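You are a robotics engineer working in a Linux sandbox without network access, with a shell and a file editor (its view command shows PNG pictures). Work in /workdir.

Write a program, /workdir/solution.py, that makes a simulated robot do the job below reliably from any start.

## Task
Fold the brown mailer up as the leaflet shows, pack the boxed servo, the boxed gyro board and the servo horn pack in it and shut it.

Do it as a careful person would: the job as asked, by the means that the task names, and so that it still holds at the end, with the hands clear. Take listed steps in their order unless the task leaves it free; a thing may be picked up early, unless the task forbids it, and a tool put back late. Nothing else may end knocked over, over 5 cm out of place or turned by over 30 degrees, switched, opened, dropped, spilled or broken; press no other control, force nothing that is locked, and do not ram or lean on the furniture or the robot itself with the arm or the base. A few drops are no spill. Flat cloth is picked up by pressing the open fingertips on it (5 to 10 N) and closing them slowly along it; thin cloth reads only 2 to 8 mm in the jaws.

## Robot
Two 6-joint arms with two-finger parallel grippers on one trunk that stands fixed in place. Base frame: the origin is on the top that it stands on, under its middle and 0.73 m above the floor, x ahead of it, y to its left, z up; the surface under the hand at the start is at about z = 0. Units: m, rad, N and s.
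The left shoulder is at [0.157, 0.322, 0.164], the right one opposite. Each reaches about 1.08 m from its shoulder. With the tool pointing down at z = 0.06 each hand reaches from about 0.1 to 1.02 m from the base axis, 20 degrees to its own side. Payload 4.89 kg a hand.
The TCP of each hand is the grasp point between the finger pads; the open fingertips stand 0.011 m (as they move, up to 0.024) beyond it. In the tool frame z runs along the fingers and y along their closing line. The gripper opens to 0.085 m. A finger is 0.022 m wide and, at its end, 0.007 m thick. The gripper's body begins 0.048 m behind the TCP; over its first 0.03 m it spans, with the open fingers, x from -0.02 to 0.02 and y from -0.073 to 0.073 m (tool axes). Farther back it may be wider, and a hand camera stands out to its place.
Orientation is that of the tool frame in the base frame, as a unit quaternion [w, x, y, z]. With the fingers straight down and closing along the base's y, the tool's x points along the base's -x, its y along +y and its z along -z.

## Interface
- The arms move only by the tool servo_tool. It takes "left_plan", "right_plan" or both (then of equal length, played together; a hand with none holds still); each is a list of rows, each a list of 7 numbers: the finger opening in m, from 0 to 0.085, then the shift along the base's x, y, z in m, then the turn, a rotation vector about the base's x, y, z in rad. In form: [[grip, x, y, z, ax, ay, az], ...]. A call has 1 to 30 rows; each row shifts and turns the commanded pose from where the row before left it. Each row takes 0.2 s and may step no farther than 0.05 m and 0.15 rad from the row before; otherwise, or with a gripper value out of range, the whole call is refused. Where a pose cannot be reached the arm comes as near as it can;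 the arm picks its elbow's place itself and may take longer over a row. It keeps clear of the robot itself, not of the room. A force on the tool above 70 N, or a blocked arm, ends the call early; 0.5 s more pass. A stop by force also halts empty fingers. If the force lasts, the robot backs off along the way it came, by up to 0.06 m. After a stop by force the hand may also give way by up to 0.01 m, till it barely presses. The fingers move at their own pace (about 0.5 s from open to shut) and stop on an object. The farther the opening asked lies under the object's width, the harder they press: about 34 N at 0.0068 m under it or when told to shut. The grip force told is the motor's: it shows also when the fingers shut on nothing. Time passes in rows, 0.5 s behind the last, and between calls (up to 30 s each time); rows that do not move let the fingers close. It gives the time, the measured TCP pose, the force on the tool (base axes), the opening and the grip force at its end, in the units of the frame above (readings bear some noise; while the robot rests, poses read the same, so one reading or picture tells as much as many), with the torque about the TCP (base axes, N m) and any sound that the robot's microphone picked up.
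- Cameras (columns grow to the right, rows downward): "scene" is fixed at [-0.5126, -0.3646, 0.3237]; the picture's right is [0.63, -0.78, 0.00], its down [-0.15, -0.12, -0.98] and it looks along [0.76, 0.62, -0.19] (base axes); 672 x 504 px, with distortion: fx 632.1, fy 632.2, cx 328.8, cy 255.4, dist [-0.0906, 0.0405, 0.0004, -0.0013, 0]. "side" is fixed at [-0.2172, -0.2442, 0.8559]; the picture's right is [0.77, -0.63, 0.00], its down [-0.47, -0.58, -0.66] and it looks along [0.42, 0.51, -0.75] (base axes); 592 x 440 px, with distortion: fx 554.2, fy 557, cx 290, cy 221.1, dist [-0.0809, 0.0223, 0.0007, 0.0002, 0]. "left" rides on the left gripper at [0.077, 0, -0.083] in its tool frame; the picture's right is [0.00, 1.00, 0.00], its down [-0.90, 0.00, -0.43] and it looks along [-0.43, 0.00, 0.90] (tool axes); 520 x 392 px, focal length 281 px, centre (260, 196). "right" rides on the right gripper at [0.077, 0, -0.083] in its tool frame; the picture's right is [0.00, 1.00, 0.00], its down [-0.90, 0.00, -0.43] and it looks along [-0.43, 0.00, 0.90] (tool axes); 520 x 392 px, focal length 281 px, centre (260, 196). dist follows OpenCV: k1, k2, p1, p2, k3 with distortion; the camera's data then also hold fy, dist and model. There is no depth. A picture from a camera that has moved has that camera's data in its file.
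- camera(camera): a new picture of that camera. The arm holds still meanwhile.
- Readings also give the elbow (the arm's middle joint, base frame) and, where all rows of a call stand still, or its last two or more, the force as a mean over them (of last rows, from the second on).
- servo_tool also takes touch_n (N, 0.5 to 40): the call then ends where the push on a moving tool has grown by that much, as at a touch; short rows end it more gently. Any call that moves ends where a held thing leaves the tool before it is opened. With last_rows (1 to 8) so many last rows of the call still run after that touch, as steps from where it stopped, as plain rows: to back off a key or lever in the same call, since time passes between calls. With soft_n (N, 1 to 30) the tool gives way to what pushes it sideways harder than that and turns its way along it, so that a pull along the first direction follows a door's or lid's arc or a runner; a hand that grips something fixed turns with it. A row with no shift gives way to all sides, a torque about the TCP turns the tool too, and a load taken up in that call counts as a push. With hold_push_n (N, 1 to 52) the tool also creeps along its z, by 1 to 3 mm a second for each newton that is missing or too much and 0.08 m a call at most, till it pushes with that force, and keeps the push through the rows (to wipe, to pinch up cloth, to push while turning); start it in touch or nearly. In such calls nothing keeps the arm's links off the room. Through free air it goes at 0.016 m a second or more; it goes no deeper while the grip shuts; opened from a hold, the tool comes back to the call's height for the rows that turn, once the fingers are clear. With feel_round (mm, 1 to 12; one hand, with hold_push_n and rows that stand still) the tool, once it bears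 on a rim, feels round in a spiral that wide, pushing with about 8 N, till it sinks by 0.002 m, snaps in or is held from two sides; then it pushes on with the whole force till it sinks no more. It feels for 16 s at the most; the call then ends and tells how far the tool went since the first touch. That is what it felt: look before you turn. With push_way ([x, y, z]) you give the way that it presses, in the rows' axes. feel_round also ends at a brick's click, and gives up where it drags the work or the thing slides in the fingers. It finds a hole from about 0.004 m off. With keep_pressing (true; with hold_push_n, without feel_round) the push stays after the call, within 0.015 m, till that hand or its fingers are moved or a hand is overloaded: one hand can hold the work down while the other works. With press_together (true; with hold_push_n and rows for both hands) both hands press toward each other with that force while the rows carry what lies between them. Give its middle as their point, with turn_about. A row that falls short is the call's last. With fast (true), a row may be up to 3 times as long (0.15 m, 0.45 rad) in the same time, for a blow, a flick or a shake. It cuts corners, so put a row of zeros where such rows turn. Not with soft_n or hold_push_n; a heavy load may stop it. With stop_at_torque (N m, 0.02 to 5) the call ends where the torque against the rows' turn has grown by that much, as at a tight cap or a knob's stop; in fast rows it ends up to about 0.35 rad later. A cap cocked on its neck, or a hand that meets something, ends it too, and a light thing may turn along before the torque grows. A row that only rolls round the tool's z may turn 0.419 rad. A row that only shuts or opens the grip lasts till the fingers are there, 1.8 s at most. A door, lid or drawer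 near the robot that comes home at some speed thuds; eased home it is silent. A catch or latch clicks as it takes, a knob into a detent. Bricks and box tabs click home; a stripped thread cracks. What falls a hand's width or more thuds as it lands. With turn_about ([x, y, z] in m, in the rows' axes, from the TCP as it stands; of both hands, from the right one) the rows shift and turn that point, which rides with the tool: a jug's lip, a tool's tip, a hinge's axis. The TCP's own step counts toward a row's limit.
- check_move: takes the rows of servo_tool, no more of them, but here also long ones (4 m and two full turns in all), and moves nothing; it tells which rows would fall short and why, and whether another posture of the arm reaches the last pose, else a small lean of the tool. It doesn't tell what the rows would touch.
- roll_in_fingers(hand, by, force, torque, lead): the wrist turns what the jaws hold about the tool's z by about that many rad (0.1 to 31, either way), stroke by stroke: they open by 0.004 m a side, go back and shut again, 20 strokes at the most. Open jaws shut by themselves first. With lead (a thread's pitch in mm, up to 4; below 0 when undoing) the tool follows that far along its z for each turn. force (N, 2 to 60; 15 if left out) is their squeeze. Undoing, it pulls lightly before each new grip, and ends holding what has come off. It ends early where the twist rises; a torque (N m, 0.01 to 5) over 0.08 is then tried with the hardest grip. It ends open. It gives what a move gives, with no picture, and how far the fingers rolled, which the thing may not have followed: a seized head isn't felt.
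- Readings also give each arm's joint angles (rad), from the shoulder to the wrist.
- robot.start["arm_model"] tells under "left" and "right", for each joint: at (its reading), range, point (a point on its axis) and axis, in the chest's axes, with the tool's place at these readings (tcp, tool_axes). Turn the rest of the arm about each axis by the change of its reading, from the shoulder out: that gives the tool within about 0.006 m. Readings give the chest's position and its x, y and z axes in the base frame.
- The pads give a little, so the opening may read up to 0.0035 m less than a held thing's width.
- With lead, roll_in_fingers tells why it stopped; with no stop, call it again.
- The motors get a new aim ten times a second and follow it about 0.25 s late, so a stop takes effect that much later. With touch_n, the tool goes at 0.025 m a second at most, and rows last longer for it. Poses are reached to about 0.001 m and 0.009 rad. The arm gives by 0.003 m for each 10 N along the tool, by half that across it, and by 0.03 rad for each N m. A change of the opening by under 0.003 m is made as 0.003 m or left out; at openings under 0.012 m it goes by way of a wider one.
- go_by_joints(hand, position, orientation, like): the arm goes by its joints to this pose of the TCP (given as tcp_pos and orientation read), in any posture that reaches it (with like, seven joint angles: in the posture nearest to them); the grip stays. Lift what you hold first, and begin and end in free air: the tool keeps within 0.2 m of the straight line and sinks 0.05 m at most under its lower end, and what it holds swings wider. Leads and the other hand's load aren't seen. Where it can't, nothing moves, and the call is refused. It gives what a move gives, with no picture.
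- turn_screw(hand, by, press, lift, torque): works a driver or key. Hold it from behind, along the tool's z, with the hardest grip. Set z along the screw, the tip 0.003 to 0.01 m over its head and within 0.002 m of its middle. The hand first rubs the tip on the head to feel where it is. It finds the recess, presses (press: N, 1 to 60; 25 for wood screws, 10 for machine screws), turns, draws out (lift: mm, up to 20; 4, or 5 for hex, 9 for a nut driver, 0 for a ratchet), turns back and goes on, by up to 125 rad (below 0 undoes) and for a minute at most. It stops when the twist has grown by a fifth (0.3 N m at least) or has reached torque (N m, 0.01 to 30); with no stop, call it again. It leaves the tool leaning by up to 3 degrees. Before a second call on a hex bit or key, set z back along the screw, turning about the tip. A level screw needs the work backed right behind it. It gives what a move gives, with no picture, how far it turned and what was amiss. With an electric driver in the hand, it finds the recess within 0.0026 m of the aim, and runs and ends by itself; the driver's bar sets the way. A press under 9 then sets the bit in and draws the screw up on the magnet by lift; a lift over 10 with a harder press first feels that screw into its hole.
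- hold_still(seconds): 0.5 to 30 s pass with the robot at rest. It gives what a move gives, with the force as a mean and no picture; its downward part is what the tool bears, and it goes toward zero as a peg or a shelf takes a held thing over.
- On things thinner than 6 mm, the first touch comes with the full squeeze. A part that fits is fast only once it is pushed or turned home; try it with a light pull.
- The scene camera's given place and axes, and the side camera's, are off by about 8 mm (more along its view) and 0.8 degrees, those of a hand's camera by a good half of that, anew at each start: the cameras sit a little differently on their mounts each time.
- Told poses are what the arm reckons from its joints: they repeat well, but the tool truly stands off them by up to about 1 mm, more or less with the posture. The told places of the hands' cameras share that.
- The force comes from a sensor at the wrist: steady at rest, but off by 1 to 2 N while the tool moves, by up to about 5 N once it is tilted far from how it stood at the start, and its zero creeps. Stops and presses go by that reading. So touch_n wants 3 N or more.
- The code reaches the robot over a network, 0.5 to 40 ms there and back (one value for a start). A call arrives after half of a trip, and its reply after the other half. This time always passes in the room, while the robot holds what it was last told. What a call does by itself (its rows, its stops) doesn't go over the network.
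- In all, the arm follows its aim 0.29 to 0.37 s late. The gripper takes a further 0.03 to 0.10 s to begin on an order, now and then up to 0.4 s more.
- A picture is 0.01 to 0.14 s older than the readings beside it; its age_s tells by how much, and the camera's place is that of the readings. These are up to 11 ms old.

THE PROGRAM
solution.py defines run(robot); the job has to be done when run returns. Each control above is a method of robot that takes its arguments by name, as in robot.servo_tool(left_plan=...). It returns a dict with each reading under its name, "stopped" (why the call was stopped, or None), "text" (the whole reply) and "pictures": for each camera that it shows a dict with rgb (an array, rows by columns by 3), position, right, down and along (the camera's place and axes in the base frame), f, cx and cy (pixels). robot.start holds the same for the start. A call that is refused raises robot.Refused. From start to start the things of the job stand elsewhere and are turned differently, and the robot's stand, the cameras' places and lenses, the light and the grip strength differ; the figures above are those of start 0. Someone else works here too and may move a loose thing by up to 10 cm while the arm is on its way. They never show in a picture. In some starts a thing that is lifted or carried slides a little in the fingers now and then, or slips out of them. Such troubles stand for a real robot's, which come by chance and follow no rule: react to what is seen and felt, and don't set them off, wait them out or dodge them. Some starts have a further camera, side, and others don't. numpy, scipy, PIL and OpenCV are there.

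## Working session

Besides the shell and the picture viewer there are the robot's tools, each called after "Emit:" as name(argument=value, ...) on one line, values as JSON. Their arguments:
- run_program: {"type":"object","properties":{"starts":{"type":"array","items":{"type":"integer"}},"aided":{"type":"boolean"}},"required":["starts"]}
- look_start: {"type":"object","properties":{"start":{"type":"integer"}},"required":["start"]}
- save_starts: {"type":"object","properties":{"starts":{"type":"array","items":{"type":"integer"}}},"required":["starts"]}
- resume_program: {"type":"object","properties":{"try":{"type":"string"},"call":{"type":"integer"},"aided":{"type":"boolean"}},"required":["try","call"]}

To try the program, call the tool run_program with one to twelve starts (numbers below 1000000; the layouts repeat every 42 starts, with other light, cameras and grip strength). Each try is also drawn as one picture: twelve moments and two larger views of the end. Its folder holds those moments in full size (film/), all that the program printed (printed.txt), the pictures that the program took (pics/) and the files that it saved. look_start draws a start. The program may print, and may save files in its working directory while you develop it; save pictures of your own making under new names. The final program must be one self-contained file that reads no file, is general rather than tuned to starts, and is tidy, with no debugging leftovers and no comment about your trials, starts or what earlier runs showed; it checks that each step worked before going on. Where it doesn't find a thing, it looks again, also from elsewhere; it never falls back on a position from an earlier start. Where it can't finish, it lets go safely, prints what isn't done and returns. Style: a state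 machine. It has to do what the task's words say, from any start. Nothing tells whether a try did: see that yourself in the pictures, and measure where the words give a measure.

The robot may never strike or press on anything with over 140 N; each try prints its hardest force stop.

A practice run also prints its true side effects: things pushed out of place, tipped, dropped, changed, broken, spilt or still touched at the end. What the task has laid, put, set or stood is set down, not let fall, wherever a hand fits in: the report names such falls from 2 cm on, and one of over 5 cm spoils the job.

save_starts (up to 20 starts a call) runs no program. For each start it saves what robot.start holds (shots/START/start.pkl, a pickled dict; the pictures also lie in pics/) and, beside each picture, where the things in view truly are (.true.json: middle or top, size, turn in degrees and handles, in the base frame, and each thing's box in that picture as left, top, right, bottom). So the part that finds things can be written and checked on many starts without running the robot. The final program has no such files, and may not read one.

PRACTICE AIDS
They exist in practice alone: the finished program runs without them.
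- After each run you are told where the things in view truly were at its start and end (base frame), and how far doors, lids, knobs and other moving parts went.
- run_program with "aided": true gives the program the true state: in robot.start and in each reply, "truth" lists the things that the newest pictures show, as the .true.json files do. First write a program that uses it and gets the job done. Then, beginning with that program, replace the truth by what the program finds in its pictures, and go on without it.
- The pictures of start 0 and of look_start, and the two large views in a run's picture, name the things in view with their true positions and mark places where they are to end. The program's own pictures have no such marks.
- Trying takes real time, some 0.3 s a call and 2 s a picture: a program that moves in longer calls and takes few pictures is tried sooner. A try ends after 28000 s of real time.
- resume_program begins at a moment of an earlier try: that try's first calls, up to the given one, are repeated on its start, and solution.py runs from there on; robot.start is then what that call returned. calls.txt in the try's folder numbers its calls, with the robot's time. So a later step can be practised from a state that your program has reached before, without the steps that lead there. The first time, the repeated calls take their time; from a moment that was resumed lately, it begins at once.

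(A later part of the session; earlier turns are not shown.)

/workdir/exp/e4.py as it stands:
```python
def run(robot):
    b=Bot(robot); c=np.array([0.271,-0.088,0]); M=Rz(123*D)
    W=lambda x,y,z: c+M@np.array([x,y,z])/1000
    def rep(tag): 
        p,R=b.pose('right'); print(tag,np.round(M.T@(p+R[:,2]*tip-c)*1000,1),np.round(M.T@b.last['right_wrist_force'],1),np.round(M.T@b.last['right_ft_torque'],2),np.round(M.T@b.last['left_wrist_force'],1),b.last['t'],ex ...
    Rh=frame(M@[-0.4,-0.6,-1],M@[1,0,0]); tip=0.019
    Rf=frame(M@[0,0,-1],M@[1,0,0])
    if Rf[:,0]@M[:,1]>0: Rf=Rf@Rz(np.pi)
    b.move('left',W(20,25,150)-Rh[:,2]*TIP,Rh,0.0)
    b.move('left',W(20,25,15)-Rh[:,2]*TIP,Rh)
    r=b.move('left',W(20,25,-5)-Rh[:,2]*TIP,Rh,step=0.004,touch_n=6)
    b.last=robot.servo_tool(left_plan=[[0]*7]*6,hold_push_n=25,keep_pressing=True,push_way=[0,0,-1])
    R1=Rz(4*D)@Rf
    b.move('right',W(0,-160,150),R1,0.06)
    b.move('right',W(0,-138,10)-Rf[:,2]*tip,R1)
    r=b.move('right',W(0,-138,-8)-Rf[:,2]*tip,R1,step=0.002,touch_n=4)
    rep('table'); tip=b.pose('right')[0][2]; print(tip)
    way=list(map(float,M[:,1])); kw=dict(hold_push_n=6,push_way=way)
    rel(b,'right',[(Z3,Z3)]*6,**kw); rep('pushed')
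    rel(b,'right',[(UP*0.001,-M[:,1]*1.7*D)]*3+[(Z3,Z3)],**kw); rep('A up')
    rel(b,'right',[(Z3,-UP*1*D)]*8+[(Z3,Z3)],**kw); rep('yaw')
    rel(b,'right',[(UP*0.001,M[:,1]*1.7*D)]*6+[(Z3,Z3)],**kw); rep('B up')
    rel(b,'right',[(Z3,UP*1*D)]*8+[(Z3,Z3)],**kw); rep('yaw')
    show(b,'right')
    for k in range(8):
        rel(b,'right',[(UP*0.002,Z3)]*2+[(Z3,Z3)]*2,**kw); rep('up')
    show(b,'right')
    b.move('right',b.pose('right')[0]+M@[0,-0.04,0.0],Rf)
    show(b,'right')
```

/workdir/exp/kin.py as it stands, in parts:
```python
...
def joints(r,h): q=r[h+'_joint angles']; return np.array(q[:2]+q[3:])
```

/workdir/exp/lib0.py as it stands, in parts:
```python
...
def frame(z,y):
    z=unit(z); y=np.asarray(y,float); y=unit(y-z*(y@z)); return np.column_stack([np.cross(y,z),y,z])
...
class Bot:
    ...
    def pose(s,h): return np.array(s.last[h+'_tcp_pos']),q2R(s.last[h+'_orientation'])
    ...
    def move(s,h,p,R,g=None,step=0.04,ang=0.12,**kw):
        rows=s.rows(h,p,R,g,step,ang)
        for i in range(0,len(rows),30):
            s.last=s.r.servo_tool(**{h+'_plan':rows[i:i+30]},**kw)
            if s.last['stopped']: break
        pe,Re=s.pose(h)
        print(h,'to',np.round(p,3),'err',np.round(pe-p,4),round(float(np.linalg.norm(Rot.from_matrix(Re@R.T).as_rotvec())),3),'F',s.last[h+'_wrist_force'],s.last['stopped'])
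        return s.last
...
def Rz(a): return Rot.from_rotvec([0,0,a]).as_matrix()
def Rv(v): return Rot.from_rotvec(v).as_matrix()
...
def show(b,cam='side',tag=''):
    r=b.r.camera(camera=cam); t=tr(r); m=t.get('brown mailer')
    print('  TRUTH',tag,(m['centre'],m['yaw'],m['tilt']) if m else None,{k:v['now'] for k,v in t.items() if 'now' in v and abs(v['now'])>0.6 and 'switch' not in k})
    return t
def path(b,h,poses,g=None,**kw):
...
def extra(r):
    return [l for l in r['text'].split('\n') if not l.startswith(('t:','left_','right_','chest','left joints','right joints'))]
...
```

Emit:
run_program(starts=[23], aided=true)

```text
start 23: the program ran to its end; ended at 43 s after 25 calls; force stops 0; side effects: pk mailer is still touched; picture: runs/008_start23/film.png
truly, at the start (base frame, m): brown mailer middle [0.271, -0.088, 0.002], turned 123.0 degrees; boxed servo middle [0.241, -0.355, 0.01], turned -131.0 degrees; brown mailer inside top [0.267, -0.09, 0.003], turned 123.0 degrees; boxed gyro board middle [0.056, 0.094, 0.009], turned 40.0 degrees; servo horn pack middle [0.261, 0.208, 0.009], turned -30.0 degrees; brown mailer front wall middle [0.344, -0.04, 0.002], turned to 0.0 degrees (shut 90.0, open 0.0); brown mailer left front ear middle [0.406, -0.137, 0.002], turned to -0.0 degrees (shut 90.0, open 0.0); brown mailer right front ear middle [0.28, 0.055, 0.002], turned to -0.0 degrees (shut 90.0, open 0.0); brown mailer left inner wall middle [0.377, -0.251, 0.002], turned to 0.0 degrees (shut 90.0, open 0.0); brown mailer left wall top middle [0.358, -0.222, 0.002], turned to 0.0 degrees (shut 90.0, open 0.0)
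truly, at the end (base frame, m): brown mailer middle [0.271, -0.089, 0.002], turned 123.0 degrees; boxed servo middle [0.241, -0.355, 0.01], turned -131.0 degrees; brown mailer inside top [0.267, -0.091, 0.003], turned 123.0 degrees; boxed gyro board middle [0.056, 0.094, 0.009], turned 40.0 degrees; servo horn pack middle [0.261, 0.208, 0.009], turned -30.0 degrees; brown mailer back wall middle [0.197, -0.137, 0.002], turned to 0.0 degrees (shut 90.0, open 0.0); brown mailer front wall middle [0.344, -0.041, 0.002], turned to 0.0 degrees (shut 90.0, open 0.0); brown mailer right back ear middle [0.135, -0.04, 0.002], turned to 0.0 degrees (shut 90.0, open 0.0); brown mailer right outer wall middle [0.202, 0.016, 0.002], turned to 0.0 degrees (shut 90.0, open 0.0); brown mailer left front ear middle [0.406, -0.137, 0.002], turned to -0.0 degrees (shut 90.0, open 0.0); brown mailer right wall top middle [0.183, 0.045, 0.002], turned to -0.0 degrees (shut 90.0, open 0.0); brown mailer lid middle [0.125, -0.185, 0.002], turned to -0.0 degrees (shut 90.0, open 0.0); brown mailer right front ear middle [0.28, 0.055, 0.002], turned to 0.0 degrees (shut 90.0, open 0.0); brown mailer left back ear middle [0.261, -0.233, 0.002], turned to 0.0 degrees (shut 90.0, open 0.0); brown mailer left outer wall middle [0.339, -0.193, 0.002], turned to 0.0 degrees (shut 90.0, open 0.0); brown mailer right lid wing middle [0.067, -0.097, 0.002], turned to 0.0 degrees (shut 90.0, open 0.0)
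truly, parts that move: brown mailer front wall turns from 90 (shut) to 0 (open) degrees: 0 at the start, 0 to 0 on the way, 0 at the end; brown mailer left front ear turns from 90 (shut) to 0 (open) degrees: -0 at the start, -0 to -0 on the way, -0 at the end; brown mailer right front ear turns from 90 (shut) to 0 (open) degrees: -0 at the start, -0 to -0 on the way, 0 at the end; brown mailer left inner wall turns from 90 (shut) to 0 (open) degrees: 0 at the start, 0 to 0 on the way, 0 at the end; brown mailer left wall top turns from 90 (shut) to 0 (open) degrees: 0 at the start, 0 to 0 on the way, 0 at the end; brown mailer back wall turns from 90 (shut) to 0 (open) degrees: -0 at the start, -0 to -0 on the way, 0 at the end; brown mailer right back ear turns from 90 (shut) to 0 (open) degrees: 0 at the start, 0 to 0 on the way, 0 at the end; brown mailer right outer wall turns from 90 (shut) to 0 (open) degrees: -0 at the start, -0 to -0 on the way, 0 at the end
0.0002 -0.0004 -0.0006] 0.003 F [0.7, 0.8, -0.3] None
left to [ 0.225 -0.085  0.014] err [ 0.0001 -0.0005  0.0139] 0.001 F [0.5, 1.4, 1.8] stopped in row 4 (left hand): the force on the tool changed by as much as was asked; the commanded pose now lies on the row's line, as far along as the tool got
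right to [ 0.405 -0.001  0.15 ] err [ 0.0049 -0.0078  0.0022] 0.048 F [0.3, -0.1, -0.2] None
right to [ 0.387 -0.013  0.029] err [0.0189 0.0015 0.0925] 0.046 F [-0.1, 0.1, 0.0] None
right to [ 0.387 -0.013  0.011] err [ 0.0112 -0.0028  0.0461] 0.049 F [0.2, -0.2, -0.3] None
table [  -8.2 -145.8   38.1] [-0.3 -0.1 -0.3] [ 0.   -0.05  0.02] [ 4.6 -3.9 23.4] 21.9 ['right hand out of reach, approached as far as the arm can: row 18 (row 18: joint 6 at its end (1 is at the shoulder); short by 0.003 m and 0.017 rad)']
0.0571
pushed [-7.600e+00 -1.368e+02  1.000e-01] [-0.2 -0.2 -0.1] [ 0.04 -0.04  0.02] [ 4.4 -3.9 23.5] 23.8 []
A up [  -2.7 -129.9    2.9] [-0.2  0.   0. ] [-0.01 -0.04 -0.02] [ 4.2 -3.9 23.3] 25.2 []
yaw [  -3.7 -125.9    3.2] [-0.2  0.  -0.3] [ 0.   -0.05 -0.02] [ 4.3 -3.6 23.4] 26.7 ['right hand out of reach, approached as far as the arm can: row 4 (row 4: joint 6 at its end (1 is at the shoulder); short by 0.0 m and 0.017 rad)']
B up [  -5.6 -125.2    3.2] [ 0.2  0.3 -0.4] [-0.02  0.    0.  ] [ 4.5 -3.7 23.3] 27.6 ['right hand out of reach, approached as far as the arm can: row 1 (row 1: joint 6 at its end (1 is at the shoulder); short by 0.001 m and 0.017 rad)']
yaw [  -6.3 -109.7    3.6] [-0.3 -0.1 -0.4] [ 0.01 -0.06  0.  ] [ 3.9 -3.9 23. ] 30.1 []
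  TRUTH  ([0.271, -0.089, 0.002], 123.0, 0) {}
up [  -5.6 -102.8    7.4] [-0.4 -0.  -0.6] [ 0.01 -0.06 -0.03] [ 3.9 -3.5 23.3] 31.6 []
up [ -6.2 -97.   11.5] [-0.4 -0.1 -0.6] [-0.   -0.06  0.01] [ 3.8 -3.4 23.3] 33.0 []
up [ -5.8 -91.2  15.7] [-0.2 -0.1 -0.3] [ 0.04 -0.04  0.  ] [ 3.8 -3.3 22.9] 34.5 []
up [ -5.6 -84.9  19.2] [ 0.1  0.1 -0.5] [-0.01 -0.   -0.01] [ 3.9 -3.4 23.3] 36.0 []
up [ -5.5 -78.9  23.6] [-0.2 -0.3 -0.6] [ 0.05 -0.03  0.  ] [ 3.6 -2.6 25.2] 37.5 []
up [ -5.6 -72.5  27.4] [-0.3 -0.3 -0.8] [ 0.06 -0.06  0.  ] [ 3.3 -2.5 25.5] 38.9 []
up [ -6.  -65.6  31.7] [-0.3 -0.1 -0.4] [ 0.   -0.05  0.  ] [ 3.5 -2.6 25.4] 40.4 []
up [ -5.9 -60.   35.9] [-0.1 -0.1 -0.3] [ 0.02 -0.01  0.  ] [ 3.7 -2.6 25.1] 41.9 []
  TRUTH  ([0.271, -0.089, 0.002], 123.0, 0) {}
right to [ 0.361 -0.043  0.093] err [-0.0137 -0.0107  0.    ] 0.108 F [-0.4, -0.3, -0.3] None
  TRUTH  ([0.271, -0.089, 0.002], 123.0, 0) {}
```

```bash
cd /workdir; sed -i 's/if Rf\[:,0\]@M\[:,1\]>0/if Rf[:,0]@M[:,1]<0/; s/W(0,-138,/W(0,-135,/g' exp/e4.py
cat exp/lib0.py exp/kin.py exp/e4.py > solution.py
```

```text
(no output)
```

Emit:
run_program(starts=[23], aided=true)

```text
start 23: the program ran to its end; ended at 38 s after 24 calls; force stops 0; side effects: pk mailer is still touched; picture: runs/009_start23/film.png
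truly, at the start (base frame, m): brown mailer middle [0.271, -0.088, 0.002], turned 123.0 degrees; boxed servo middle [0.241, -0.355, 0.01], turned -131.0 degrees; brown mailer inside top [0.267, -0.09, 0.003], turned 123.0 degrees; boxed gyro board middle [0.056, 0.094, 0.009], turned 40.0 degrees; servo horn pack middle [0.261, 0.208, 0.009], turned -30.0 degrees; brown mailer front wall middle [0.344, -0.04, 0.002], turned to 0.0 degrees (shut 90.0, open 0.0); brown mailer left front ear middle [0.406, -0.137, 0.002], turned to -0.0 degrees (shut 90.0, open 0.0); brown mailer right front ear middle [0.28, 0.055, 0.002], turned to -0.0 degrees (shut 90.0, open 0.0); brown mailer left inner wall middle [0.377, -0.251, 0.002], turned to 0.0 degrees (shut 90.0, open 0.0); brown mailer left wall top middle [0.358, -0.222, 0.002], turned to 0.0 degrees (shut 90.0, open 0.0)
truly, at the end (base frame, m): brown mailer middle [0.27, -0.09, 0.002], turned 123.0 degrees; boxed servo middle [0.241, -0.355, 0.01], turned -131.0 degrees; brown mailer inside top [0.267, -0.092, 0.003], turned 123.0 degrees; boxed gyro board middle [0.056, 0.094, 0.009], turned 40.0 degrees; servo horn pack middle [0.261, 0.208, 0.009], turned -30.0 degrees; brown mailer back wall middle [0.196, -0.138, 0.002], turned to 0.1 degrees (shut 90.0, open 0.0); brown mailer front wall middle [0.343, -0.043, 0.008], turned to 11.9 degrees (shut 90.0, open 0.0); brown mailer right back ear middle [0.135, -0.04, 0.002], turned to 0.0 degrees (shut 90.0, open 0.0); brown mailer right outer wall middle [0.203, 0.015, 0.002], turned to 0.0 degrees (shut 90.0, open 0.0); brown mailer right wall top middle [0.184, 0.044, 0.002], turned to -0.0 degrees (shut 90.0, open 0.0); brown mailer lid middle [0.123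, -0.184, 0.002], turned to -0.0 degrees (shut 90.0, open 0.0); brown mailer right front ear middle [0.28, 0.053, 0.008], turned to 0.0 degrees (shut 90.0, open 0.0); brown mailer left front ear middle [0.404, -0.141, 0.008], turned to -0.0 degrees (shut 90.0, open 0.0); brown mailer left back ear middle [0.259, -0.234, 0.002], turned to 0.0 degrees (shut 90.0, open 0.0); brown mailer left outer wall middle [0.337, -0.196, 0.002], turned to 0.0 degrees (shut 90.0, open 0.0); brown mailer right lid wing middle [0.066, -0.096, 0.002], turned to 0.0 degrees (shut 90.0, open 0.0)
truly, parts that move: brown mailer front wall turns from 90 (shut) to 0 (open) degrees: 0 at the start, 0 to 32.9 on the way, 11.9 at the end; brown mailer left front ear turns from 90 (shut) to 0 (open) degrees: -0 at the start, -0 to -0 on the way, -0 at the end; brown mailer right front ear turns from 90 (shut) to 0 (open) degrees: -0 at the start, -0 to -0 on the way, 0 at the end; brown mailer left inner wall turns from 90 (shut) to 0 (open) degrees: 0 at the start, 0 to 0 on the way, 0 at the end; brown mailer left wall top turns from 90 (shut) to 0 (open) degrees: 0 at the start, 0 to 0 on the way, 0 at the end; brown mailer back wall turns from 90 (shut) to 0 (open) degrees: -0 at the start, -0 to 0.3 on the way, 0.1 at the end; brown mailer right back ear turns from 90 (shut) to 0 (open) degrees: 0 at the start, 0 to 0 on the way, 0 at the end; brown mailer right outer wall turns from 90 (shut) to 0 (open) degrees: -0 at the start, -0 to -0 on the way, 0 at the end
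] 0.005 F [0.5, 0.7, -0.2] None
left to [ 0.225 -0.085  0.034] err [ 0.0002 -0.0004  0.0001] 0.005 F [0.5, 0.8, -0.4] None
left to [ 0.225 -0.085  0.014] err [ 0.0002 -0.0002  0.0139] 0.006 F [0.6, 1.0, 1.5] stopped in row 5 (left hand): the force on the tool changed by as much as was asked; the commanded pose now lies on the row's line, as far along as the tool got
right to [ 0.405 -0.001  0.15 ] err [ 0.      0.0002 -0.0002] 0.003 F [0.2, -0.3, -0.3] None
right to [ 0.384 -0.014  0.029] err [0.0004 0.0001 0.    ] 0.004 F [-0.2, 0.0, -0.1] None
right to [ 0.384 -0.014  0.011] err [ 0.001  -0.      0.0078] 0.004 F [-0.1, -0.1, 0.5] stopped in row 8 (right hand): the force on the tool changed by as much as was asked; the commanded pose now lies on the row's line, as far along as the tool got
table [  -0.6 -135.9   -0.2] [-0.   0.1  0.5] [-0.06 -0.01  0.  ] [ 5.3 -4.2 23.2] 14.5 ["stopped in row 8 (right hand): the force on the tool changed by as much as was asked; the commanded pose now lies on the row's line, as far along as the tool got"]
0.0188
pushed [  -0.6 -131.7    0.6] [-0.  -5.7 -0.8] [-0.06  0.02 -0.18] [ 3.7 -2.3 25.4] 16.4 []
A up [   0.6 -131.3    3.3] [-1.2 -5.  -1.3] [-0.09  0.07 -0.16] [ 3.5 -2.1 25.3] 17.9 []
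yaw [   0.6 -131.4    3.7] [-2.9 -8.9 -0.6] [-0.12  0.04  0.33] [ 3.6 -1.5 25.2] 20.4 []
B up [  -1.5 -129.5    8.4] [ 0.3 -3.6 -2.2] [-0.07 -0.06  0.14] [ 2.6 -0.1 24.7] 22.4 []
yaw [  -1.7 -129.3    9.3] [ 1.  -6.1 -1.5] [-0.13  0.05 -0.21] [ 1.9  1.1 24.5] 24.9 []
  TRUTH  ([0.27, -0.09, 0.002], 123.0, 0) {'front wall': 10.9}
up [  -1.5 -129.    12.3] [ 0.9 -4.4 -2.9] [-0.13  0.05 -0.15] [ 2.   1.1 24.4] 26.4 []
up [  -1.8 -128.3   16.3] [ 0.4 -4.4 -3.3] [-0.15  0.05 -0.14] [ 3.5  1.7 24.9] 27.9 []
up [  -1.7 -127.    20.3] [ 0.4 -4.8 -3.1] [-0.14  0.03 -0.15] [ 3.1  1.6 24.7] 29.4 []
up [  -2.2 -125.4   24.3] [ 0.  -4.  -2.8] [-0.14 -0.   -0.14] [ 3.4  1.5 24.6] 30.9 []
up [  -1.8 -124.1   28.1] [ 0.7 -3.8 -3.3] [-0.08  0.1  -0.13] [ 3.   1.7 24.8] 32.3 []
up [  -2.  -122.8   32.5] [ 0.5 -4.6 -2.1] [-0.1   0.08 -0.14] [ 2.8  1.7 24.7] 33.8 []
up [  -2.2 -121.1   36.1] [-0.  -3.2 -2.1] [-0.08  0.04 -0.1 ] [ 3.   2.  24.3] 35.3 []
up [  -1.5 -118.2   40.8] [-0.1  0.2  0. ] [-0.   -0.02  0.  ] [ 3.1  1.8 24.3] 36.7 []
  TRUTH  ([0.27, -0.09, 0.002], 123.0, 0) {'front wall': 11.9}
right to [ 0.403 -0.002  0.06 ] err [-0.0001 -0.0004  0.0002] 0.006 F [-0.3, -0.4, -0.2] None
  TRUTH  ([0.27, -0.09, 0.002], 123.0, 0) {'front wall': 11.9}
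```

```bash
cd /workdir; tail -4 runs/009_start23/calls.txt; cat > exp/e5.py <<'E'
def run(robot):
    b=Bot(robot); b.grip={'left':0.0,'right':0.06}; c=np.array([0.27,-0.09,0]); M=Rz(123*D)
    W=lambda x,y,z: c+M@np.array([x,y,z])/1000
    def rep(tag): 
        p,R=b.pose('right'); print(tag,np.round(M.T@(p+R[:,2]*tip-c)*1000,1),np.round(M.T@b.last['right_wrist_force'],1),np.round(M.T@b.last['left_wrist_force'],1),b.last['t'],extra(b.last))
    tip=0.0188
    Rf=frame(M@[0,0,-1],M@[1,0,0])
    if Rf[:,0]@M[:,1]<0: Rf=Rf@Rz(np.pi)
    T=lambda y,z: (W(0,y,z)-Rf[:,2]*tip,Rf)
    def arc(a,m): return T(-56.5-62*np.cos(a*D)-1.5*np.sin(a*D)-11+1.0,1.5+62*np.sin(a*D)-m)
    path(b,'right',[T(-140,3)])
    path(b,'right',[arc(a,11) for a in range(12,61,4)]); rep('60'); show(b,'right')
    path(b,'right',[T(-140,45)]); show(b,'right')
    for y in (-68,-52,-45,-38):
        path(b,'right',[T(-100,45),T(y,45)]); rep(y); show(b,'right')
        path(b,'right',[T(-100,45)]); show(b,'right')
    robot.hold_still(seconds=30); show(b,'right','after 30 s'); show(b,'side')
E
cat exp/lib0.py exp/kin.py exp/e5.py > solution.py
```

```text
21 36.7 s servo_tool
22 36.8 s camera
23 37.7 s servo_tool
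24 37.7 s camera
```

Emit:
resume_program(try="runs/009_start23", call=24, aided=true)

```text
start 23: the program ran to its end; ended at 83 s after 24 calls; force stops 0; side effects: pk mailer is still touched; picture: runs/010_start23/film.png
truly, at the start (base frame, m): brown mailer middle [0.271, -0.088, 0.002], turned 123.0 degrees; boxed servo middle [0.241, -0.355, 0.01], turned -131.0 degrees; brown mailer inside top [0.267, -0.09, 0.003], turned 123.0 degrees; boxed gyro board middle [0.056, 0.094, 0.009], turned 40.0 degrees; servo horn pack middle [0.261, 0.208, 0.009], turned -30.0 degrees; brown mailer front wall middle [0.344, -0.04, 0.002], turned to 0.0 degrees (shut 90.0, open 0.0); brown mailer left front ear middle [0.406, -0.137, 0.002], turned to -0.0 degrees (shut 90.0, open 0.0); brown mailer right front ear middle [0.28, 0.055, 0.002], turned to -0.0 degrees (shut 90.0, open 0.0); brown mailer left inner wall middle [0.377, -0.251, 0.002], turned to 0.0 degrees (shut 90.0, open 0.0); brown mailer left wall top middle [0.358, -0.222, 0.002], turned to 0.0 degrees (shut 90.0, open 0.0)
truly, at the end (base frame, m): brown mailer middle [0.27, -0.09, 0.002], turned 123.0 degrees; boxed servo middle [0.241, -0.355, 0.01], turned -131.0 degrees; brown mailer inside top [0.267, -0.092, 0.003], turned 123.0 degrees; servo horn pack middle [0.261, 0.208, 0.009], turned -30.0 degrees; brown mailer front wall middle [0.341, -0.045, 0.015], turned to 26.3 degrees (shut 90.0, open 0.0); brown mailer back wall middle [0.196, -0.138, 0.002], turned to 0.0 degrees (shut 90.0, open 0.0); brown mailer right back ear middle [0.135, -0.04, 0.002], turned to 0.0 degrees (shut 90.0, open 0.0); brown mailer right outer wall middle [0.203, 0.015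, 0.002], turned to 0.0 degrees (shut 90.0, open 0.0); brown mailer right front ear middle [0.279, 0.052, 0.015], turned to -0.0 degrees (shut 90.0, open 0.0); brown mailer left front ear middle [0.402, -0.142, 0.015], turned to -0.0 degrees (shut 90.0, open 0.0); brown mailer right wall top middle [0.184, 0.044, 0.002], turned to -0.0 degrees (shut 90.0, open 0.0); brown mailer lid middle [0.123, -0.184, 0.002], turned to -0.0 degrees (shut 90.0, open 0.0); brown mailer left back ear middle [0.259, -0.234, 0.002], turned to 0.0 degrees (shut 90.0, open 0.0); brown mailer left outer wall middle [0.337, -0.196, 0.002], turned to 0.0 degrees (shut 90.0, open 0.0); brown mailer right lid wing middle [0.066, -0.096, 0.002], turned to -0.0 degrees (shut 90.0, open 0.0); brown mailer right inner wall middle [0.166, 0.073, 0.002], turned to -0.0 degrees (shut 90.0, open 0.0)
truly, parts that move: brown mailer front wall turns from 90 (shut) to 0 (open) degrees: 0 at the start, 0 to 59.3 on the way, 26.3 at the end; brown mailer left front ear turns from 90 (shut) to 0 (open) degrees: -0 at the start, -0 to -0 on the way, -0 at the end; brown mailer right front ear turns from 90 (shut) to 0 (open) degrees: -0 at the start, -0 to -0 on the way, -0 at the end; brown mailer left inner wall turns from 90 (shut) to 0 (open) degrees: 0 at the start, 0 to 0 on the way, 0 at the end; brown mailer left wall top turns from 90 (shut) to 0 (open) degrees: 0 at the start, 0 to 0 on the way, 0 at the end; brown mailer back wall turns from 90 (shut) to 0 (open) degrees: -0 at the start, -0 to 0.3 on the way, 0 at the end; brown mailer right back ear turns from 90 (shut) to 0 (open) degrees: 0 at the start, 0 to 0 on the way, 0 at the end; brown mailer right outer wall turns from 90 (shut) to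 0 (open) degrees: -0 at the start, -0 to -0 on the way, 0 at the end
right path err [ 0.0001 -0.0002  0.0003] 0.005 F [0.1, 0.2, 0.1] None []
right path err [0.0012 0.001  0.001 ] 0.009 F [4.7, 3.0, 2.2] None []
60 [   0.2 -100.5   45.2] [-0.  -5.6  2.2] [ 2.8  1.9 24.6] 41.9 []
  TRUTH  ([0.27, -0.09, 0.002], 123.0, 0) {'front wall': 59.3}
right path err [-0.0012 -0.0013 -0.0015] 0.016 F [-0.2, -0.4, 0.2] None []
  TRUTH  ([0.27, -0.09, 0.002], 123.0, 0) {'front wall': 26.3}
right path err [0.0003 0.0002 0.0003] 0.012 F [0.1, 0.0, -0.1] None []
-68 [  0.1 -68.5  45.3] [-0.1 -0.1 -0.1] [ 3.   1.3 24.5] 43.9 []
  TRUTH  ([0.27, -0.09, 0.002], 123.0, 0) {'front wall': 26.3}
right path err [-0.0004  0.0005  0.0003] 0.005 F [0.0, 0.2, -0.4] None []
  TRUTH  ([0.27, -0.09, 0.002], 123.0, 0) {'front wall': 26.3}
right path err [ 0.0004 -0.     -0.0001] 0.005 F [0.0, 0.0, -0.1] None []
-52 [ -0.3 -52.3  44.9] [ 0.   0.  -0.1] [ 2.8  1.3 24.2] 46.2 []
  TRUTH  ([0.27, -0.09, 0.002], 123.0, 0) {'front wall': 26.3}
right path err [ 0.     -0.0001  0.0001] 0.005 F [0.0, 0.0, 0.1] None []
  TRUTH  ([0.27, -0.09, 0.002], 123.0, 0) {'front wall': 26.3}
right path err [-0.     -0.0001 -0.0005] 0.007 F [-0.5, 0.1, -0.3] None []
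-45 [  0.  -44.9  44.5] [ 0.4  0.4 -0.3] [ 2.8  1.3 24.3] 48.7 []
  TRUTH  ([0.27, -0.09, 0.002], 123.0, 0) {'front wall': 26.3}
right path err [-0.0004  0.0002 -0.0001] 0.005 F [-0.1, -0.1, 0.0] None []
  TRUTH  ([0.27, -0.09, 0.002], 123.0, 0) {'front wall': 26.3}
right path err [ 0.0002 -0.0002  0.0002] 0.012 F [0.7, -0.5, -0.1] None []
-38 [ -0.5 -38.2  45.2] [-0.8 -0.3 -0.1] [ 2.7  1.4 24.2] 51.1 []
  TRUTH  ([0.27, -0.09, 0.002], 123.0, 0) {'front wall': 26.3}
right path err [-0.0001  0.0002  0.0004] 0.004 F [0.0, -0.1, -0.2] None []
  TRUTH  ([0.27, -0.09, 0.002], 123.0, 0) {'front wall': 26.3}
  TRUTH after 30 s ([0.27, -0.09, 0.002], 123.0, 0) {'front wall': 26.3}
  TRUTH  ([0.27, -0.09, 0.002], 123.0, 0) {'front wall': 26.3}
```

```bash
cd /workdir; cat > exp/e5.py <<'E'
def run(robot):
    b=Bot(robot); b.grip={'left':0.0,'right':0.06}; c=np.array([0.27,-0.09,0]); M=Rz(123*D)
    W=lambda x,y,z: c+M@np.array([x,y,z])/1000
    def rep(tag): 
        p,R=b.pose('right'); print(tag,np.round(M.T@(p+R[:,2]*tip-c)*1000,1),np.round(M.T@b.last['right_wrist_force'],1),np.round(M.T@b.last['left_wrist_force'],1),b.last['t'],extra(b.last))
    tip=0.0188
    Rf=frame(M@[0,0,-1],M@[1,0,0])
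    if Rf[:,0]@M[:,1]<0: Rf=Rf@Rz(np.pi)
    T=lambda y,z: (W(0,y,z)-Rf[:,2]*tip,Rf)
    def arc(a,m): return T(-56.5-62*np.cos(a*D)-1.5*np.sin(a*D)-11+1.0,1.5+62*np.sin(a*D)-m)
    path(b,'right',[T(-140,3)])
    path(b,'right',[arc(a,14) for a in range(12,61,4)]); rep('60')
    for y,z in ((-68,42),(-52,42),(-40,38),(-30,30)):
        path(b,'right',[T(-100,30),T(y-10,z),T(y,z)]); robot.hold_still(seconds=0.5); rep(y); show(b,'right')
        path(b,'right',[T(-125,30)]); show(b,'right')
    robot.hold_still(seconds=30); show(b,'right','after 30 s'); show(b,'side')
E
cat exp/lib0.py exp/kin.py exp/e5.py > solution.py
```

```text
(no output)
```

Emit:
resume_program(try="runs/009_start23", call=24, aided=true)

```text
start 23: the program ran to its end; ended at 87 s after 25 calls; force stops 0; side effects: pk mailer is still touched; picture: runs/011_start23/film.png
truly, at the start (base frame, m): brown mailer middle [0.271, -0.088, 0.002], turned 123.0 degrees; boxed servo middle [0.241, -0.355, 0.01], turned -131.0 degrees; brown mailer inside top [0.267, -0.09, 0.003], turned 123.0 degrees; boxed gyro board middle [0.056, 0.094, 0.009], turned 40.0 degrees; servo horn pack middle [0.261, 0.208, 0.009], turned -30.0 degrees; brown mailer front wall middle [0.344, -0.04, 0.002], turned to 0.0 degrees (shut 90.0, open 0.0); brown mailer left front ear middle [0.406, -0.137, 0.002], turned to -0.0 degrees (shut 90.0, open 0.0); brown mailer right front ear middle [0.28, 0.055, 0.002], turned to -0.0 degrees (shut 90.0, open 0.0); brown mailer left inner wall middle [0.377, -0.251, 0.002], turned to 0.0 degrees (shut 90.0, open 0.0); brown mailer left wall top middle [0.358, -0.222, 0.002], turned to 0.0 degrees (shut 90.0, open 0.0)
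truly, at the end (base frame, m): brown mailer middle [0.27, -0.091, 0.002], turned 123.0 degrees; boxed servo middle [0.241, -0.355, 0.01], turned -131.0 degrees; brown mailer inside top [0.267, -0.093, 0.003], turned 123.0 degrees; servo horn pack middle [0.261, 0.208, 0.009], turned -30.0 degrees; brown mailer front wall middle [0.324, -0.056, 0.032], turned to 74.8 degrees (shut 90.0, open 0.0); brown mailer back wall middle [0.196, -0.138, 0.002], turned to 0.0 degrees (shut 90.0, open 0.0); brown mailer right back ear middle [0.135, -0.04, 0.002], turned to 0.0 degrees (shut 90.0, open 0.0); brown mailer right outer wall middle [0.202, 0.015, 0.002], turned to 0.0 degrees (shut 90.0, open 0.0); brown mailer right front ear middle [0.262, 0.041, 0.031], turned to -0.4 degrees (shut 90.0, open 0.0); brown mailer left front ear middle [0.386, -0.153, 0.031], turned to -0.4 degrees (shut 90.0, open 0.0); brown mailer right wall top middle [0.184, 0.044, 0.002], turned to -0.0 degrees (shut 90.0, open 0.0); brown mailer lid middle [0.123, -0.185, 0.002], turned to -0.0 degrees (shut 90.0, open 0.0); brown mailer left back ear middle [0.259, -0.234, 0.002], turned to 0.0 degrees (shut 90.0, open 0.0); brown mailer left outer wall middle [0.337, -0.196, 0.002], turned to 0.0 degrees (shut 90.0, open 0.0); brown mailer right lid wing middle [0.066, -0.096, 0.002], turned to 0.0 degrees (shut 90.0, open 0.0); brown mailer right inner wall middle [0.165, 0.073, 0.002], turned to -0.0 degrees (shut 90.0, open 0.0)
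truly, parts that move: brown mailer front wall turns from 90 (shut) to 0 (open) degrees: 0 at the start, 0 to 140 on the way, 74.8 at the end; brown mailer left front ear turns from 90 (shut) to 0 (open) degrees: -0 at the start, -10.4 to -0 on the way, -0.4 at the end; brown mailer right front ear turns from 90 (shut) to 0 (open) degrees: -0 at the start, -10.4 to -0 on the way, -0.4 at the end; brown mailer left inner wall turns from 90 (shut) to 0 (open) degrees: 0 at the start, 0 to 0 on the way, 0 at the end; brown mailer left wall top turns from 90 (shut) to 0 (open) degrees: 0 at the start, 0 to 0 on the way, -0 at the end; brown mailer back wall turns from 90 (shut) to 0 (open) degrees: 0.1 at the start, 0 to 0.1 on the way, 0 at the end; brown mailer right back ear turns from 90 (shut) to 0 (open) degrees: 0 at the start, 0 to 0 on the way, 0 at the end; brown mailer right outer wall turns from 90 (shut) to 0 (open) degrees: 0 at the start, 0 to 0 on the way, 0 at the end
right path err [ 0.0002 -0.0003  0.0005] 0.004 F [0.1, 0.2, 0.0] None []
right path err [0.001  0.0012 0.0009] 0.009 F [4.8, 3.2, 2.4] None []
60 [   0.5 -100.5   42.1] [ 0.1 -5.8  2.4] [ 3.   1.6 24.3] 41.9 []
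right path err [-0.0005 -0.0002 -0.0009] 0.004 F [3.6, 2.6, 0.1] None []
-68 [  0.  -67.4  41.1] [ 0.2 -4.4  0.1] [ 2.7  2.  24.4] 43.1 []
  TRUTH  ([0.27, -0.09, 0.002], 123.0, 0) {'front wall': 92.2}
right path err [-0.001  -0.0013 -0.0012] 0.007 F [-0.2, -0.3, -0.4] None []
  TRUTH  ([0.27, -0.09, 0.002], 123.0, 0) {'front wall': 46.8}
right path err [0.0011 0.001  0.0006] 0.008 F [3.9, 2.1, -1.3] None []
-52 [  0.2 -53.5  42.6] [-0.4 -4.4 -1.3] [ 2.8  0.9 24.5] 46.6 []
  TRUTH  ([0.27, -0.09, 0.002], 123.0, 0) {'front wall': 110.3}
right path err [-0.0012 -0.001   0.    ] 0.012 F [-0.4, -0.3, 0.2] None []
  TRUTH  ([0.27, -0.09, 0.002], 123.0, 0) {'front wall': 56.9}
right path err [ 0.0009  0.0007 -0.0002] 0.012 F [3.8, 2.4, 0.1] None []
-40 [  0.2 -41.3  37.8] [-0.1 -4.5  0.1] [ 3.   1.4 24.5] 50.3 []
  TRUTH  ([0.27, -0.09, 0.002], 123.0, 0) {'front wall': 127.1}
right path err [-0.0005 -0.0002  0.0001] 0.01 F [0.4, -0.3, -0.1] None []
  TRUTH  ([0.27, -0.09, 0.002], 123.0, 0) {'front wall': 66.4}
right path err [0.0028 0.0015 0.0023] 0.021 F [9.2, 6.1, 2.6] None []
-30 [ -0.4 -33.5  32.3] [  0.1 -11.    2.6] [ 2.7  2.5 24. ] 54.0 []
  TRUTH  ([0.27, -0.091, 0.002], 123.0, 0) {'front wall': 140.0, 'right front ear': -10.4, 'left front ear': -10.4}
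right path err [-0.0027 -0.0009 -0.0024] 0.022 F [-0.2, 0.0, -0.1] None []
  TRUTH  ([0.27, -0.091, 0.002], 123.0, 0) {'front wall': 74.9}
  TRUTH after 30 s ([0.27, -0.091, 0.002], 123.0, 0) {'front wall': 74.8}
  TRUTH  ([0.27, -0.091, 0.002], 123.0, 0) {'front wall': 74.8}
```

```bash
cd /workdir; python3 - <<'E'
s=open('exp/e5.py').read()
i=s.index("    for y,z in")
s=s[:i]+'''    y,z=-42,38
    path(b,'right',[T(-100,30),T(y-10,z),T(y,z)]); rep(y); show(b,'right')
    path(b,'right',[T(-125,30)]); show(b,'right','once')
    path(b,'right',[T(-100,30),T(y-10,z),T(y,z)]); b.last=robot.hold_still(seconds=2); rep(y);b.last=robot.hold_still(seconds=28); rep(y); show(b,'right')
    path(b,'right',[T(-125,30)]); show(b,'right','held')
    path(b,'right',[T(-100,30),T(y-10,z),T(y,z)]*5); show(b,'right')
    path(b,'right',[T(-125,30)]); show(b,'right','cycled')
    for y,z in ((-28,30),(-24,24),(-22,18),(-22,13)):
        path(b,'right',[T(-100,30),T(-52,42),T(-40,42),T(y-3,z+8),T(y,z)]); b.last=robot.hold_still(seconds=0.5); rep(y); show(b,'right')
        path(b,'right',[T(-40,42),T(-125,30)]); show(b,'right')
'''
open('exp/e5.py','w').write(s)
E
cat exp/lib0.py exp/kin.py exp/e5.py > solution.py
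```

```text
(no output)
```

Emit:
resume_program(try="runs/009_start23", call=24, aided=true)

```text
start 23: the program ran to its end; ended at 102 s after 36 calls; force stops 0; side effects: pk mailer is still touched; picture: runs/012_start23/film.png
truly, at the start (base frame, m): brown mailer middle [0.271, -0.088, 0.002], turned 123.0 degrees; boxed servo middle [0.241, -0.355, 0.01], turned -131.0 degrees; brown mailer inside top [0.267, -0.09, 0.003], turned 123.0 degrees; boxed gyro board middle [0.056, 0.094, 0.009], turned 40.0 degrees; servo horn pack middle [0.261, 0.208, 0.009], turned -30.0 degrees; brown mailer front wall middle [0.344, -0.04, 0.002], turned to 0.0 degrees (shut 90.0, open 0.0); brown mailer left front ear middle [0.406, -0.137, 0.002], turned to -0.0 degrees (shut 90.0, open 0.0); brown mailer right front ear middle [0.28, 0.055, 0.002], turned to -0.0 degrees (shut 90.0, open 0.0); brown mailer left inner wall middle [0.377, -0.251, 0.002], turned to 0.0 degrees (shut 90.0, open 0.0); brown mailer left wall top middle [0.358, -0.222, 0.002], turned to 0.0 degrees (shut 90.0, open 0.0)
truly, at the end (base frame, m): brown mailer middle [0.27, -0.091, 0.002], turned 123.0 degrees; boxed servo middle [0.241, -0.355, 0.01], turned -131.0 degrees; brown mailer inside top [0.266, -0.093, 0.003], turned 123.0 degrees; servo horn pack middle [0.261, 0.208, 0.009], turned -30.0 degrees; brown mailer front wall middle [0.317, -0.06, 0.033], turned to 90.7 degrees (shut 90.0, open 0.0); brown mailer back wall middle [0.196, -0.138, 0.002], turned to 0.0 degrees (shut 90.0, open 0.0); brown mailer right back ear middle [0.135, -0.04, 0.002], turned to 0.0 degrees (shut 90.0, open 0.0); brown mailer right outer wall middle [0.203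, 0.015, 0.002], turned to 0.0 degrees (shut 90.0, open 0.0); brown mailer right front ear middle [0.27, 0.04, 0.032], turned to -34.7 degrees (shut 90.0, open 0.0); brown mailer left front ear middle [0.389, -0.146, 0.032], turned to -34.7 degrees (shut 90.0, open 0.0); brown mailer right wall top middle [0.184, 0.044, 0.002], turned to -0.0 degrees (shut 90.0, open 0.0); brown mailer lid middle [0.123, -0.184, 0.002], turned to -0.0 degrees (shut 90.0, open 0.0); brown mailer left back ear middle [0.259, -0.234, 0.002], turned to 0.0 degrees (shut 90.0, open 0.0); brown mailer left outer wall middle [0.337, -0.196, 0.002], turned to 0.0 degrees (shut 90.0, open 0.0); brown mailer right lid wing middle [0.066, -0.096, 0.002], turned to -0.0 degrees (shut 90.0, open 0.0); brown mailer right inner wall middle [0.165, 0.073, 0.002], turned to -0.0 degrees (shut 90.0, open 0.0)
truly, parts that move: brown mailer front wall turns from 90 (shut) to 0 (open) degrees: 0 at the start, 0 to 159.6 on the way, 90.7 at the end; brown mailer left front ear turns from 90 (shut) to 0 (open) degrees: -0 at the start, -72.8 to -0 on the way, -34.7 at the end; brown mailer right front ear turns from 90 (shut) to 0 (open) degrees: -0 at the start, -72.8 to -0 on the way, -34.7 at the end; brown mailer left inner wall turns from 90 (shut) to 0 (open) degrees: 0 at the start, 0 to 0 on the way, 0 at the end; brown mailer left wall top turns from 90 (shut) to 0 (open) degrees: 0 at the start, 0 to 0 on the way, -0 at the end; brown mailer back wall turns from 90 (shut) to 0 (open) degrees: 0.1 at the start, 0 to 0.1 on the way, 0 at the end; brown mailer right back ear turns from 90 (shut) to 0 (open) degrees: 0 at the start, 0 to 0 on the way, 0 at the end; brown mailer right outer wall turns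 from 90 (shut) to 0 (open) degrees: 0 at the start, 0 to 0 on the way, 0 at the end
 0. ] [ 2.9  1.7 24.7] 48.5 []
-42 [ -0.5 -42.9  38.9] [-0.  -2.6  0. ] [ 2.6  1.6 24.5] 77.0 []
  TRUTH  ([0.27, -0.09, 0.002], 123.0, 0) {'front wall': 124.9}
right path err [-0.0009  0.0006 -0.001 ] 0.008 F [0.3, 0.1, 0.1] None []
  TRUTH held ([0.27, -0.09, 0.002], 123.0, 0) {'front wall': 72.6}
right path err [ 0.0011 -0.0001  0.0005] 0.012 F [2.9, 1.7, 0.0] None []
  TRUTH  ([0.27, -0.09, 0.002], 123.0, 0) {'front wall': 125.0}
right path err [-0.0006 -0.0002 -0.0004] 0.008 F [0.1, -0.4, 0.1] None []
  TRUTH cycled ([0.27, -0.09, 0.002], 123.0, 0) {'front wall': 72.6}
right path err [0.0021 0.0007 0.0041] 0.007 F [3.9, 2.6, 9.1] None []
-28 [ -0.3 -29.6  33.7] [-0.1 -4.5  6.7] [ 2.1  1.8 24.3] 87.8 []
  TRUTH  ([0.27, -0.09, 0.002], 123.0, 0) {'front wall': 140.8, 'right front ear': -12.3, 'left front ear': -12.3}
right path err [-0.0016 -0.0009 -0.0036] 0.009 F [0.1, -0.2, -0.2] None []
  TRUTH  ([0.27, -0.09, 0.002], 123.0, 0) {'front wall': 78.4}
right path err [0.0036 0.002  0.0067] 0.024 F [9.1, 5.3, 12.6] None []
-24 [ -0.5 -27.2  28.9] [-0.3 -7.9  9.3] [ 2.1  2.  24.4] 92.1 []
  TRUTH  ([0.27, -0.09, 0.002], 123.0, 0) {'front wall': 146.8, 'right front ear': -27.9, 'left front ear': -27.9}
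right path err [-0.0028 -0.0009 -0.0047] 0.019 F [-0.3, -0.1, -0.2] None []
  TRUTH  ([0.27, -0.09, 0.002], 123.0, 0) {'front wall': 82.8, 'right front ear': -9.3, 'left front ear': -9.3}
right path err [0.0052 0.0027 0.0082] 0.024 F [10.1, 6.7, 17.0] None []
-22 [ -0.5 -26.   22.4] [-0.5 -9.7  8.5] [ 2.1  2.2 24.4] 96.3 []
  TRUTH  ([0.27, -0.091, 0.002], 123.0, 0) {'front wall': 154.3, 'right front ear': -54.5, 'left front ear': -54.5}
right path err [-0.0033 -0.0017 -0.0044] 0.021 F [0.2, 0.0, -0.1] None []
  TRUTH  ([0.27, -0.091, 0.002], 123.0, 0) {'front wall': 86.8, 'right front ear': -24.9, 'left front ear': -24.9}
right path err [0.0034 0.0025 0.0076] 0.02 F [7.1, 4.9, 15.7] None []
-22 [  0.1 -25.4  17.9] [-0.1 -7.1 12. ] [ 2.1  2.1 24.1] 100.6 []
  TRUTH  ([0.27, -0.091, 0.002], 123.0, 0) {'front wall': 159.6, 'right front ear': -72.8, 'left front ear': -72.8}
right path err [-0.0105 -0.0067 -0.0031] 0.013 F [-0.1, -0.2, 0.3] stopped in row 3 (right hand): the held thing left the tool; the commanded pose is now the measured one ['stopped in row 3 (right hand): the held thing left the tool; the commanded pose is now the measured one']
  TRUTH  ([0.27, -0.091, 0.002], 123.0, 0) {'front wall': 90.7, 'right front ear': -34.7, 'left front ear': -34.7}
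```

```bash
cd /workdir; head -12 runs/012_start23/printed.txt | cut -c1-200; ls runs/012_start23/pics | tail -4; python3 - <<'E'
import cv2,glob,numpy as np
fs=sorted(glob.glob('runs/012_start23/pics/*right.png'))
cv2.imwrite('v/a.png',np.hstack([cv2.imread(f) for f in (fs[-7],fs[-2],fs[-1])]))
E
```

```text
right path err [ 0.0002 -0.0003  0.0005] 0.004 F [0.1, 0.2, 0.0] None []
right path err [0.001  0.0012 0.0009] 0.009 F [4.8, 3.2, 2.4] None []
60 [   0.5 -100.5   42.1] [ 0.1 -5.8  2.4] [ 3.   1.6 24.3] 41.9 []
right path err [-0.0001 -0.0005 -0.0014] 0.004 F [3.6, 1.9, 0.0] None []
-42 [ -0.4 -41.7  36.6] [-0.4 -4.1  0. ] [ 2.8  1.5 24.7] 43.3 []
  TRUTH  ([0.27, -0.09, 0.002], 123.0, 0) {'front wall': 128.3}
right path err [-0.0014 -0.0012 -0.0004] 0.015 F [0.0, -0.4, -0.4] None []
  TRUTH once ([0.27, -0.09, 0.002], 123.0, 0) {'front wall': 63.5}
right path err [0.0012 0.0005 0.0006] 0.013 F [3.1, 2.8, -1.3] None []
-42 [ -0.4 -43.   38.8] [ 0.4 -2.9  0. ] [ 2.9  1.7 24.7] 48.5 []
-42 [ -0.5 -42.9  38.9] [-0.  -2.6  0. ] [ 2.6  1.6 24.5] 77.0 []
  TRUTH  ([0.27, -0.09, 0.002], 123.0, 0) {'front wall': 124.9}
073_right.json
073_right.png
075_right.json
075_right.png
```

View /workdir/v/a.png

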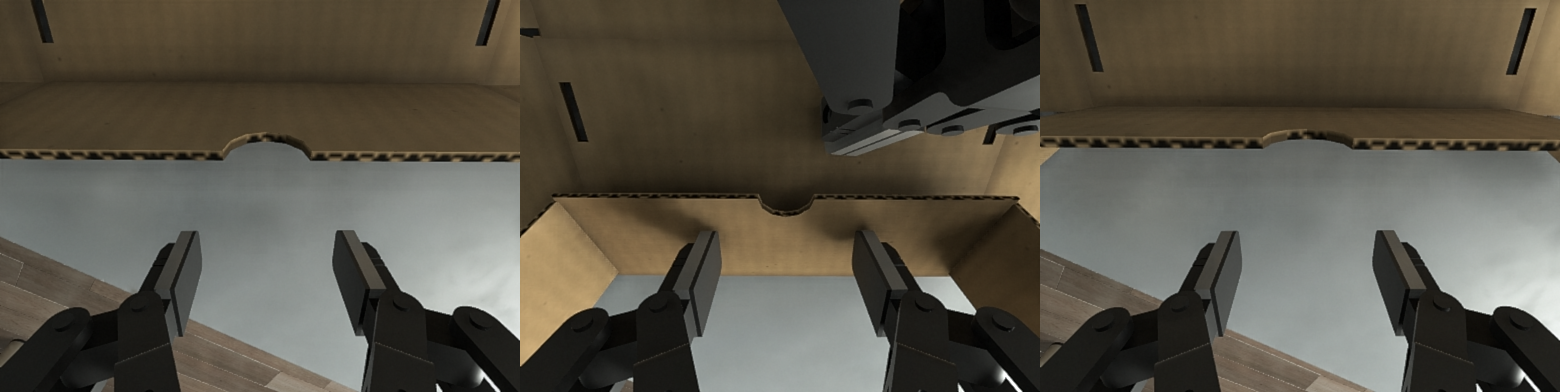

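```bash
cd /workdir; cat > exp/e6.py <<'E'
import re
def run(robot):
    b=Bot(robot); rng=np.random.default_rng(1); out=[]
    t0=time.time()
    def down(yaw,tilt=0,az=0): return Rv(tilt*np.array([np.cos(az),np.sin(az),0]))@Rz(yaw)@np.diag([-1.,1,-1])
    def probe(h,p,R):
        p0,R0=b.pose(h); rv=Rot.from_matrix(R@R0.T).as_rotvec()
        r=robot.check_move(**{h+'_plan':[[b.grip[h],*map(float,p-p0),*map(float,rv)]]})
        out.append(dict(h=h,p0=p0,R0=R0,p=p,R=R,text=r['text'],ql=joints(b.last,'left'),qr=joints(b.last,'right'),grip=dict(b.grip)))
        return r
    b.move('left',np.array([0.5,0.5,0.25]),down(0),0.0); b.move('right',np.array([0.32,-0.1,0.15]),down(0),0.0)
    for k in range(12):
        r=probe('right',np.array([rng.uniform(-0.05,0.2),rng.uniform(-0.4,0.1),rng.uniform(0.02,0.2)]),down(0)); print(np.round(out[-1]['p'],3),r['text'])
    print(r.keys())
    print(robot.check_move(right_plan=[[0,-0.04,0.01,-0.01,0,0,0]]*9+[[0,0.04,0,0,0,0,0]]*5)['text'])
    print(time.time()-t0)
E
cat exp/lib0.py exp/kin.py exp/e6.py > solution.py
```

```text
(no output)
```

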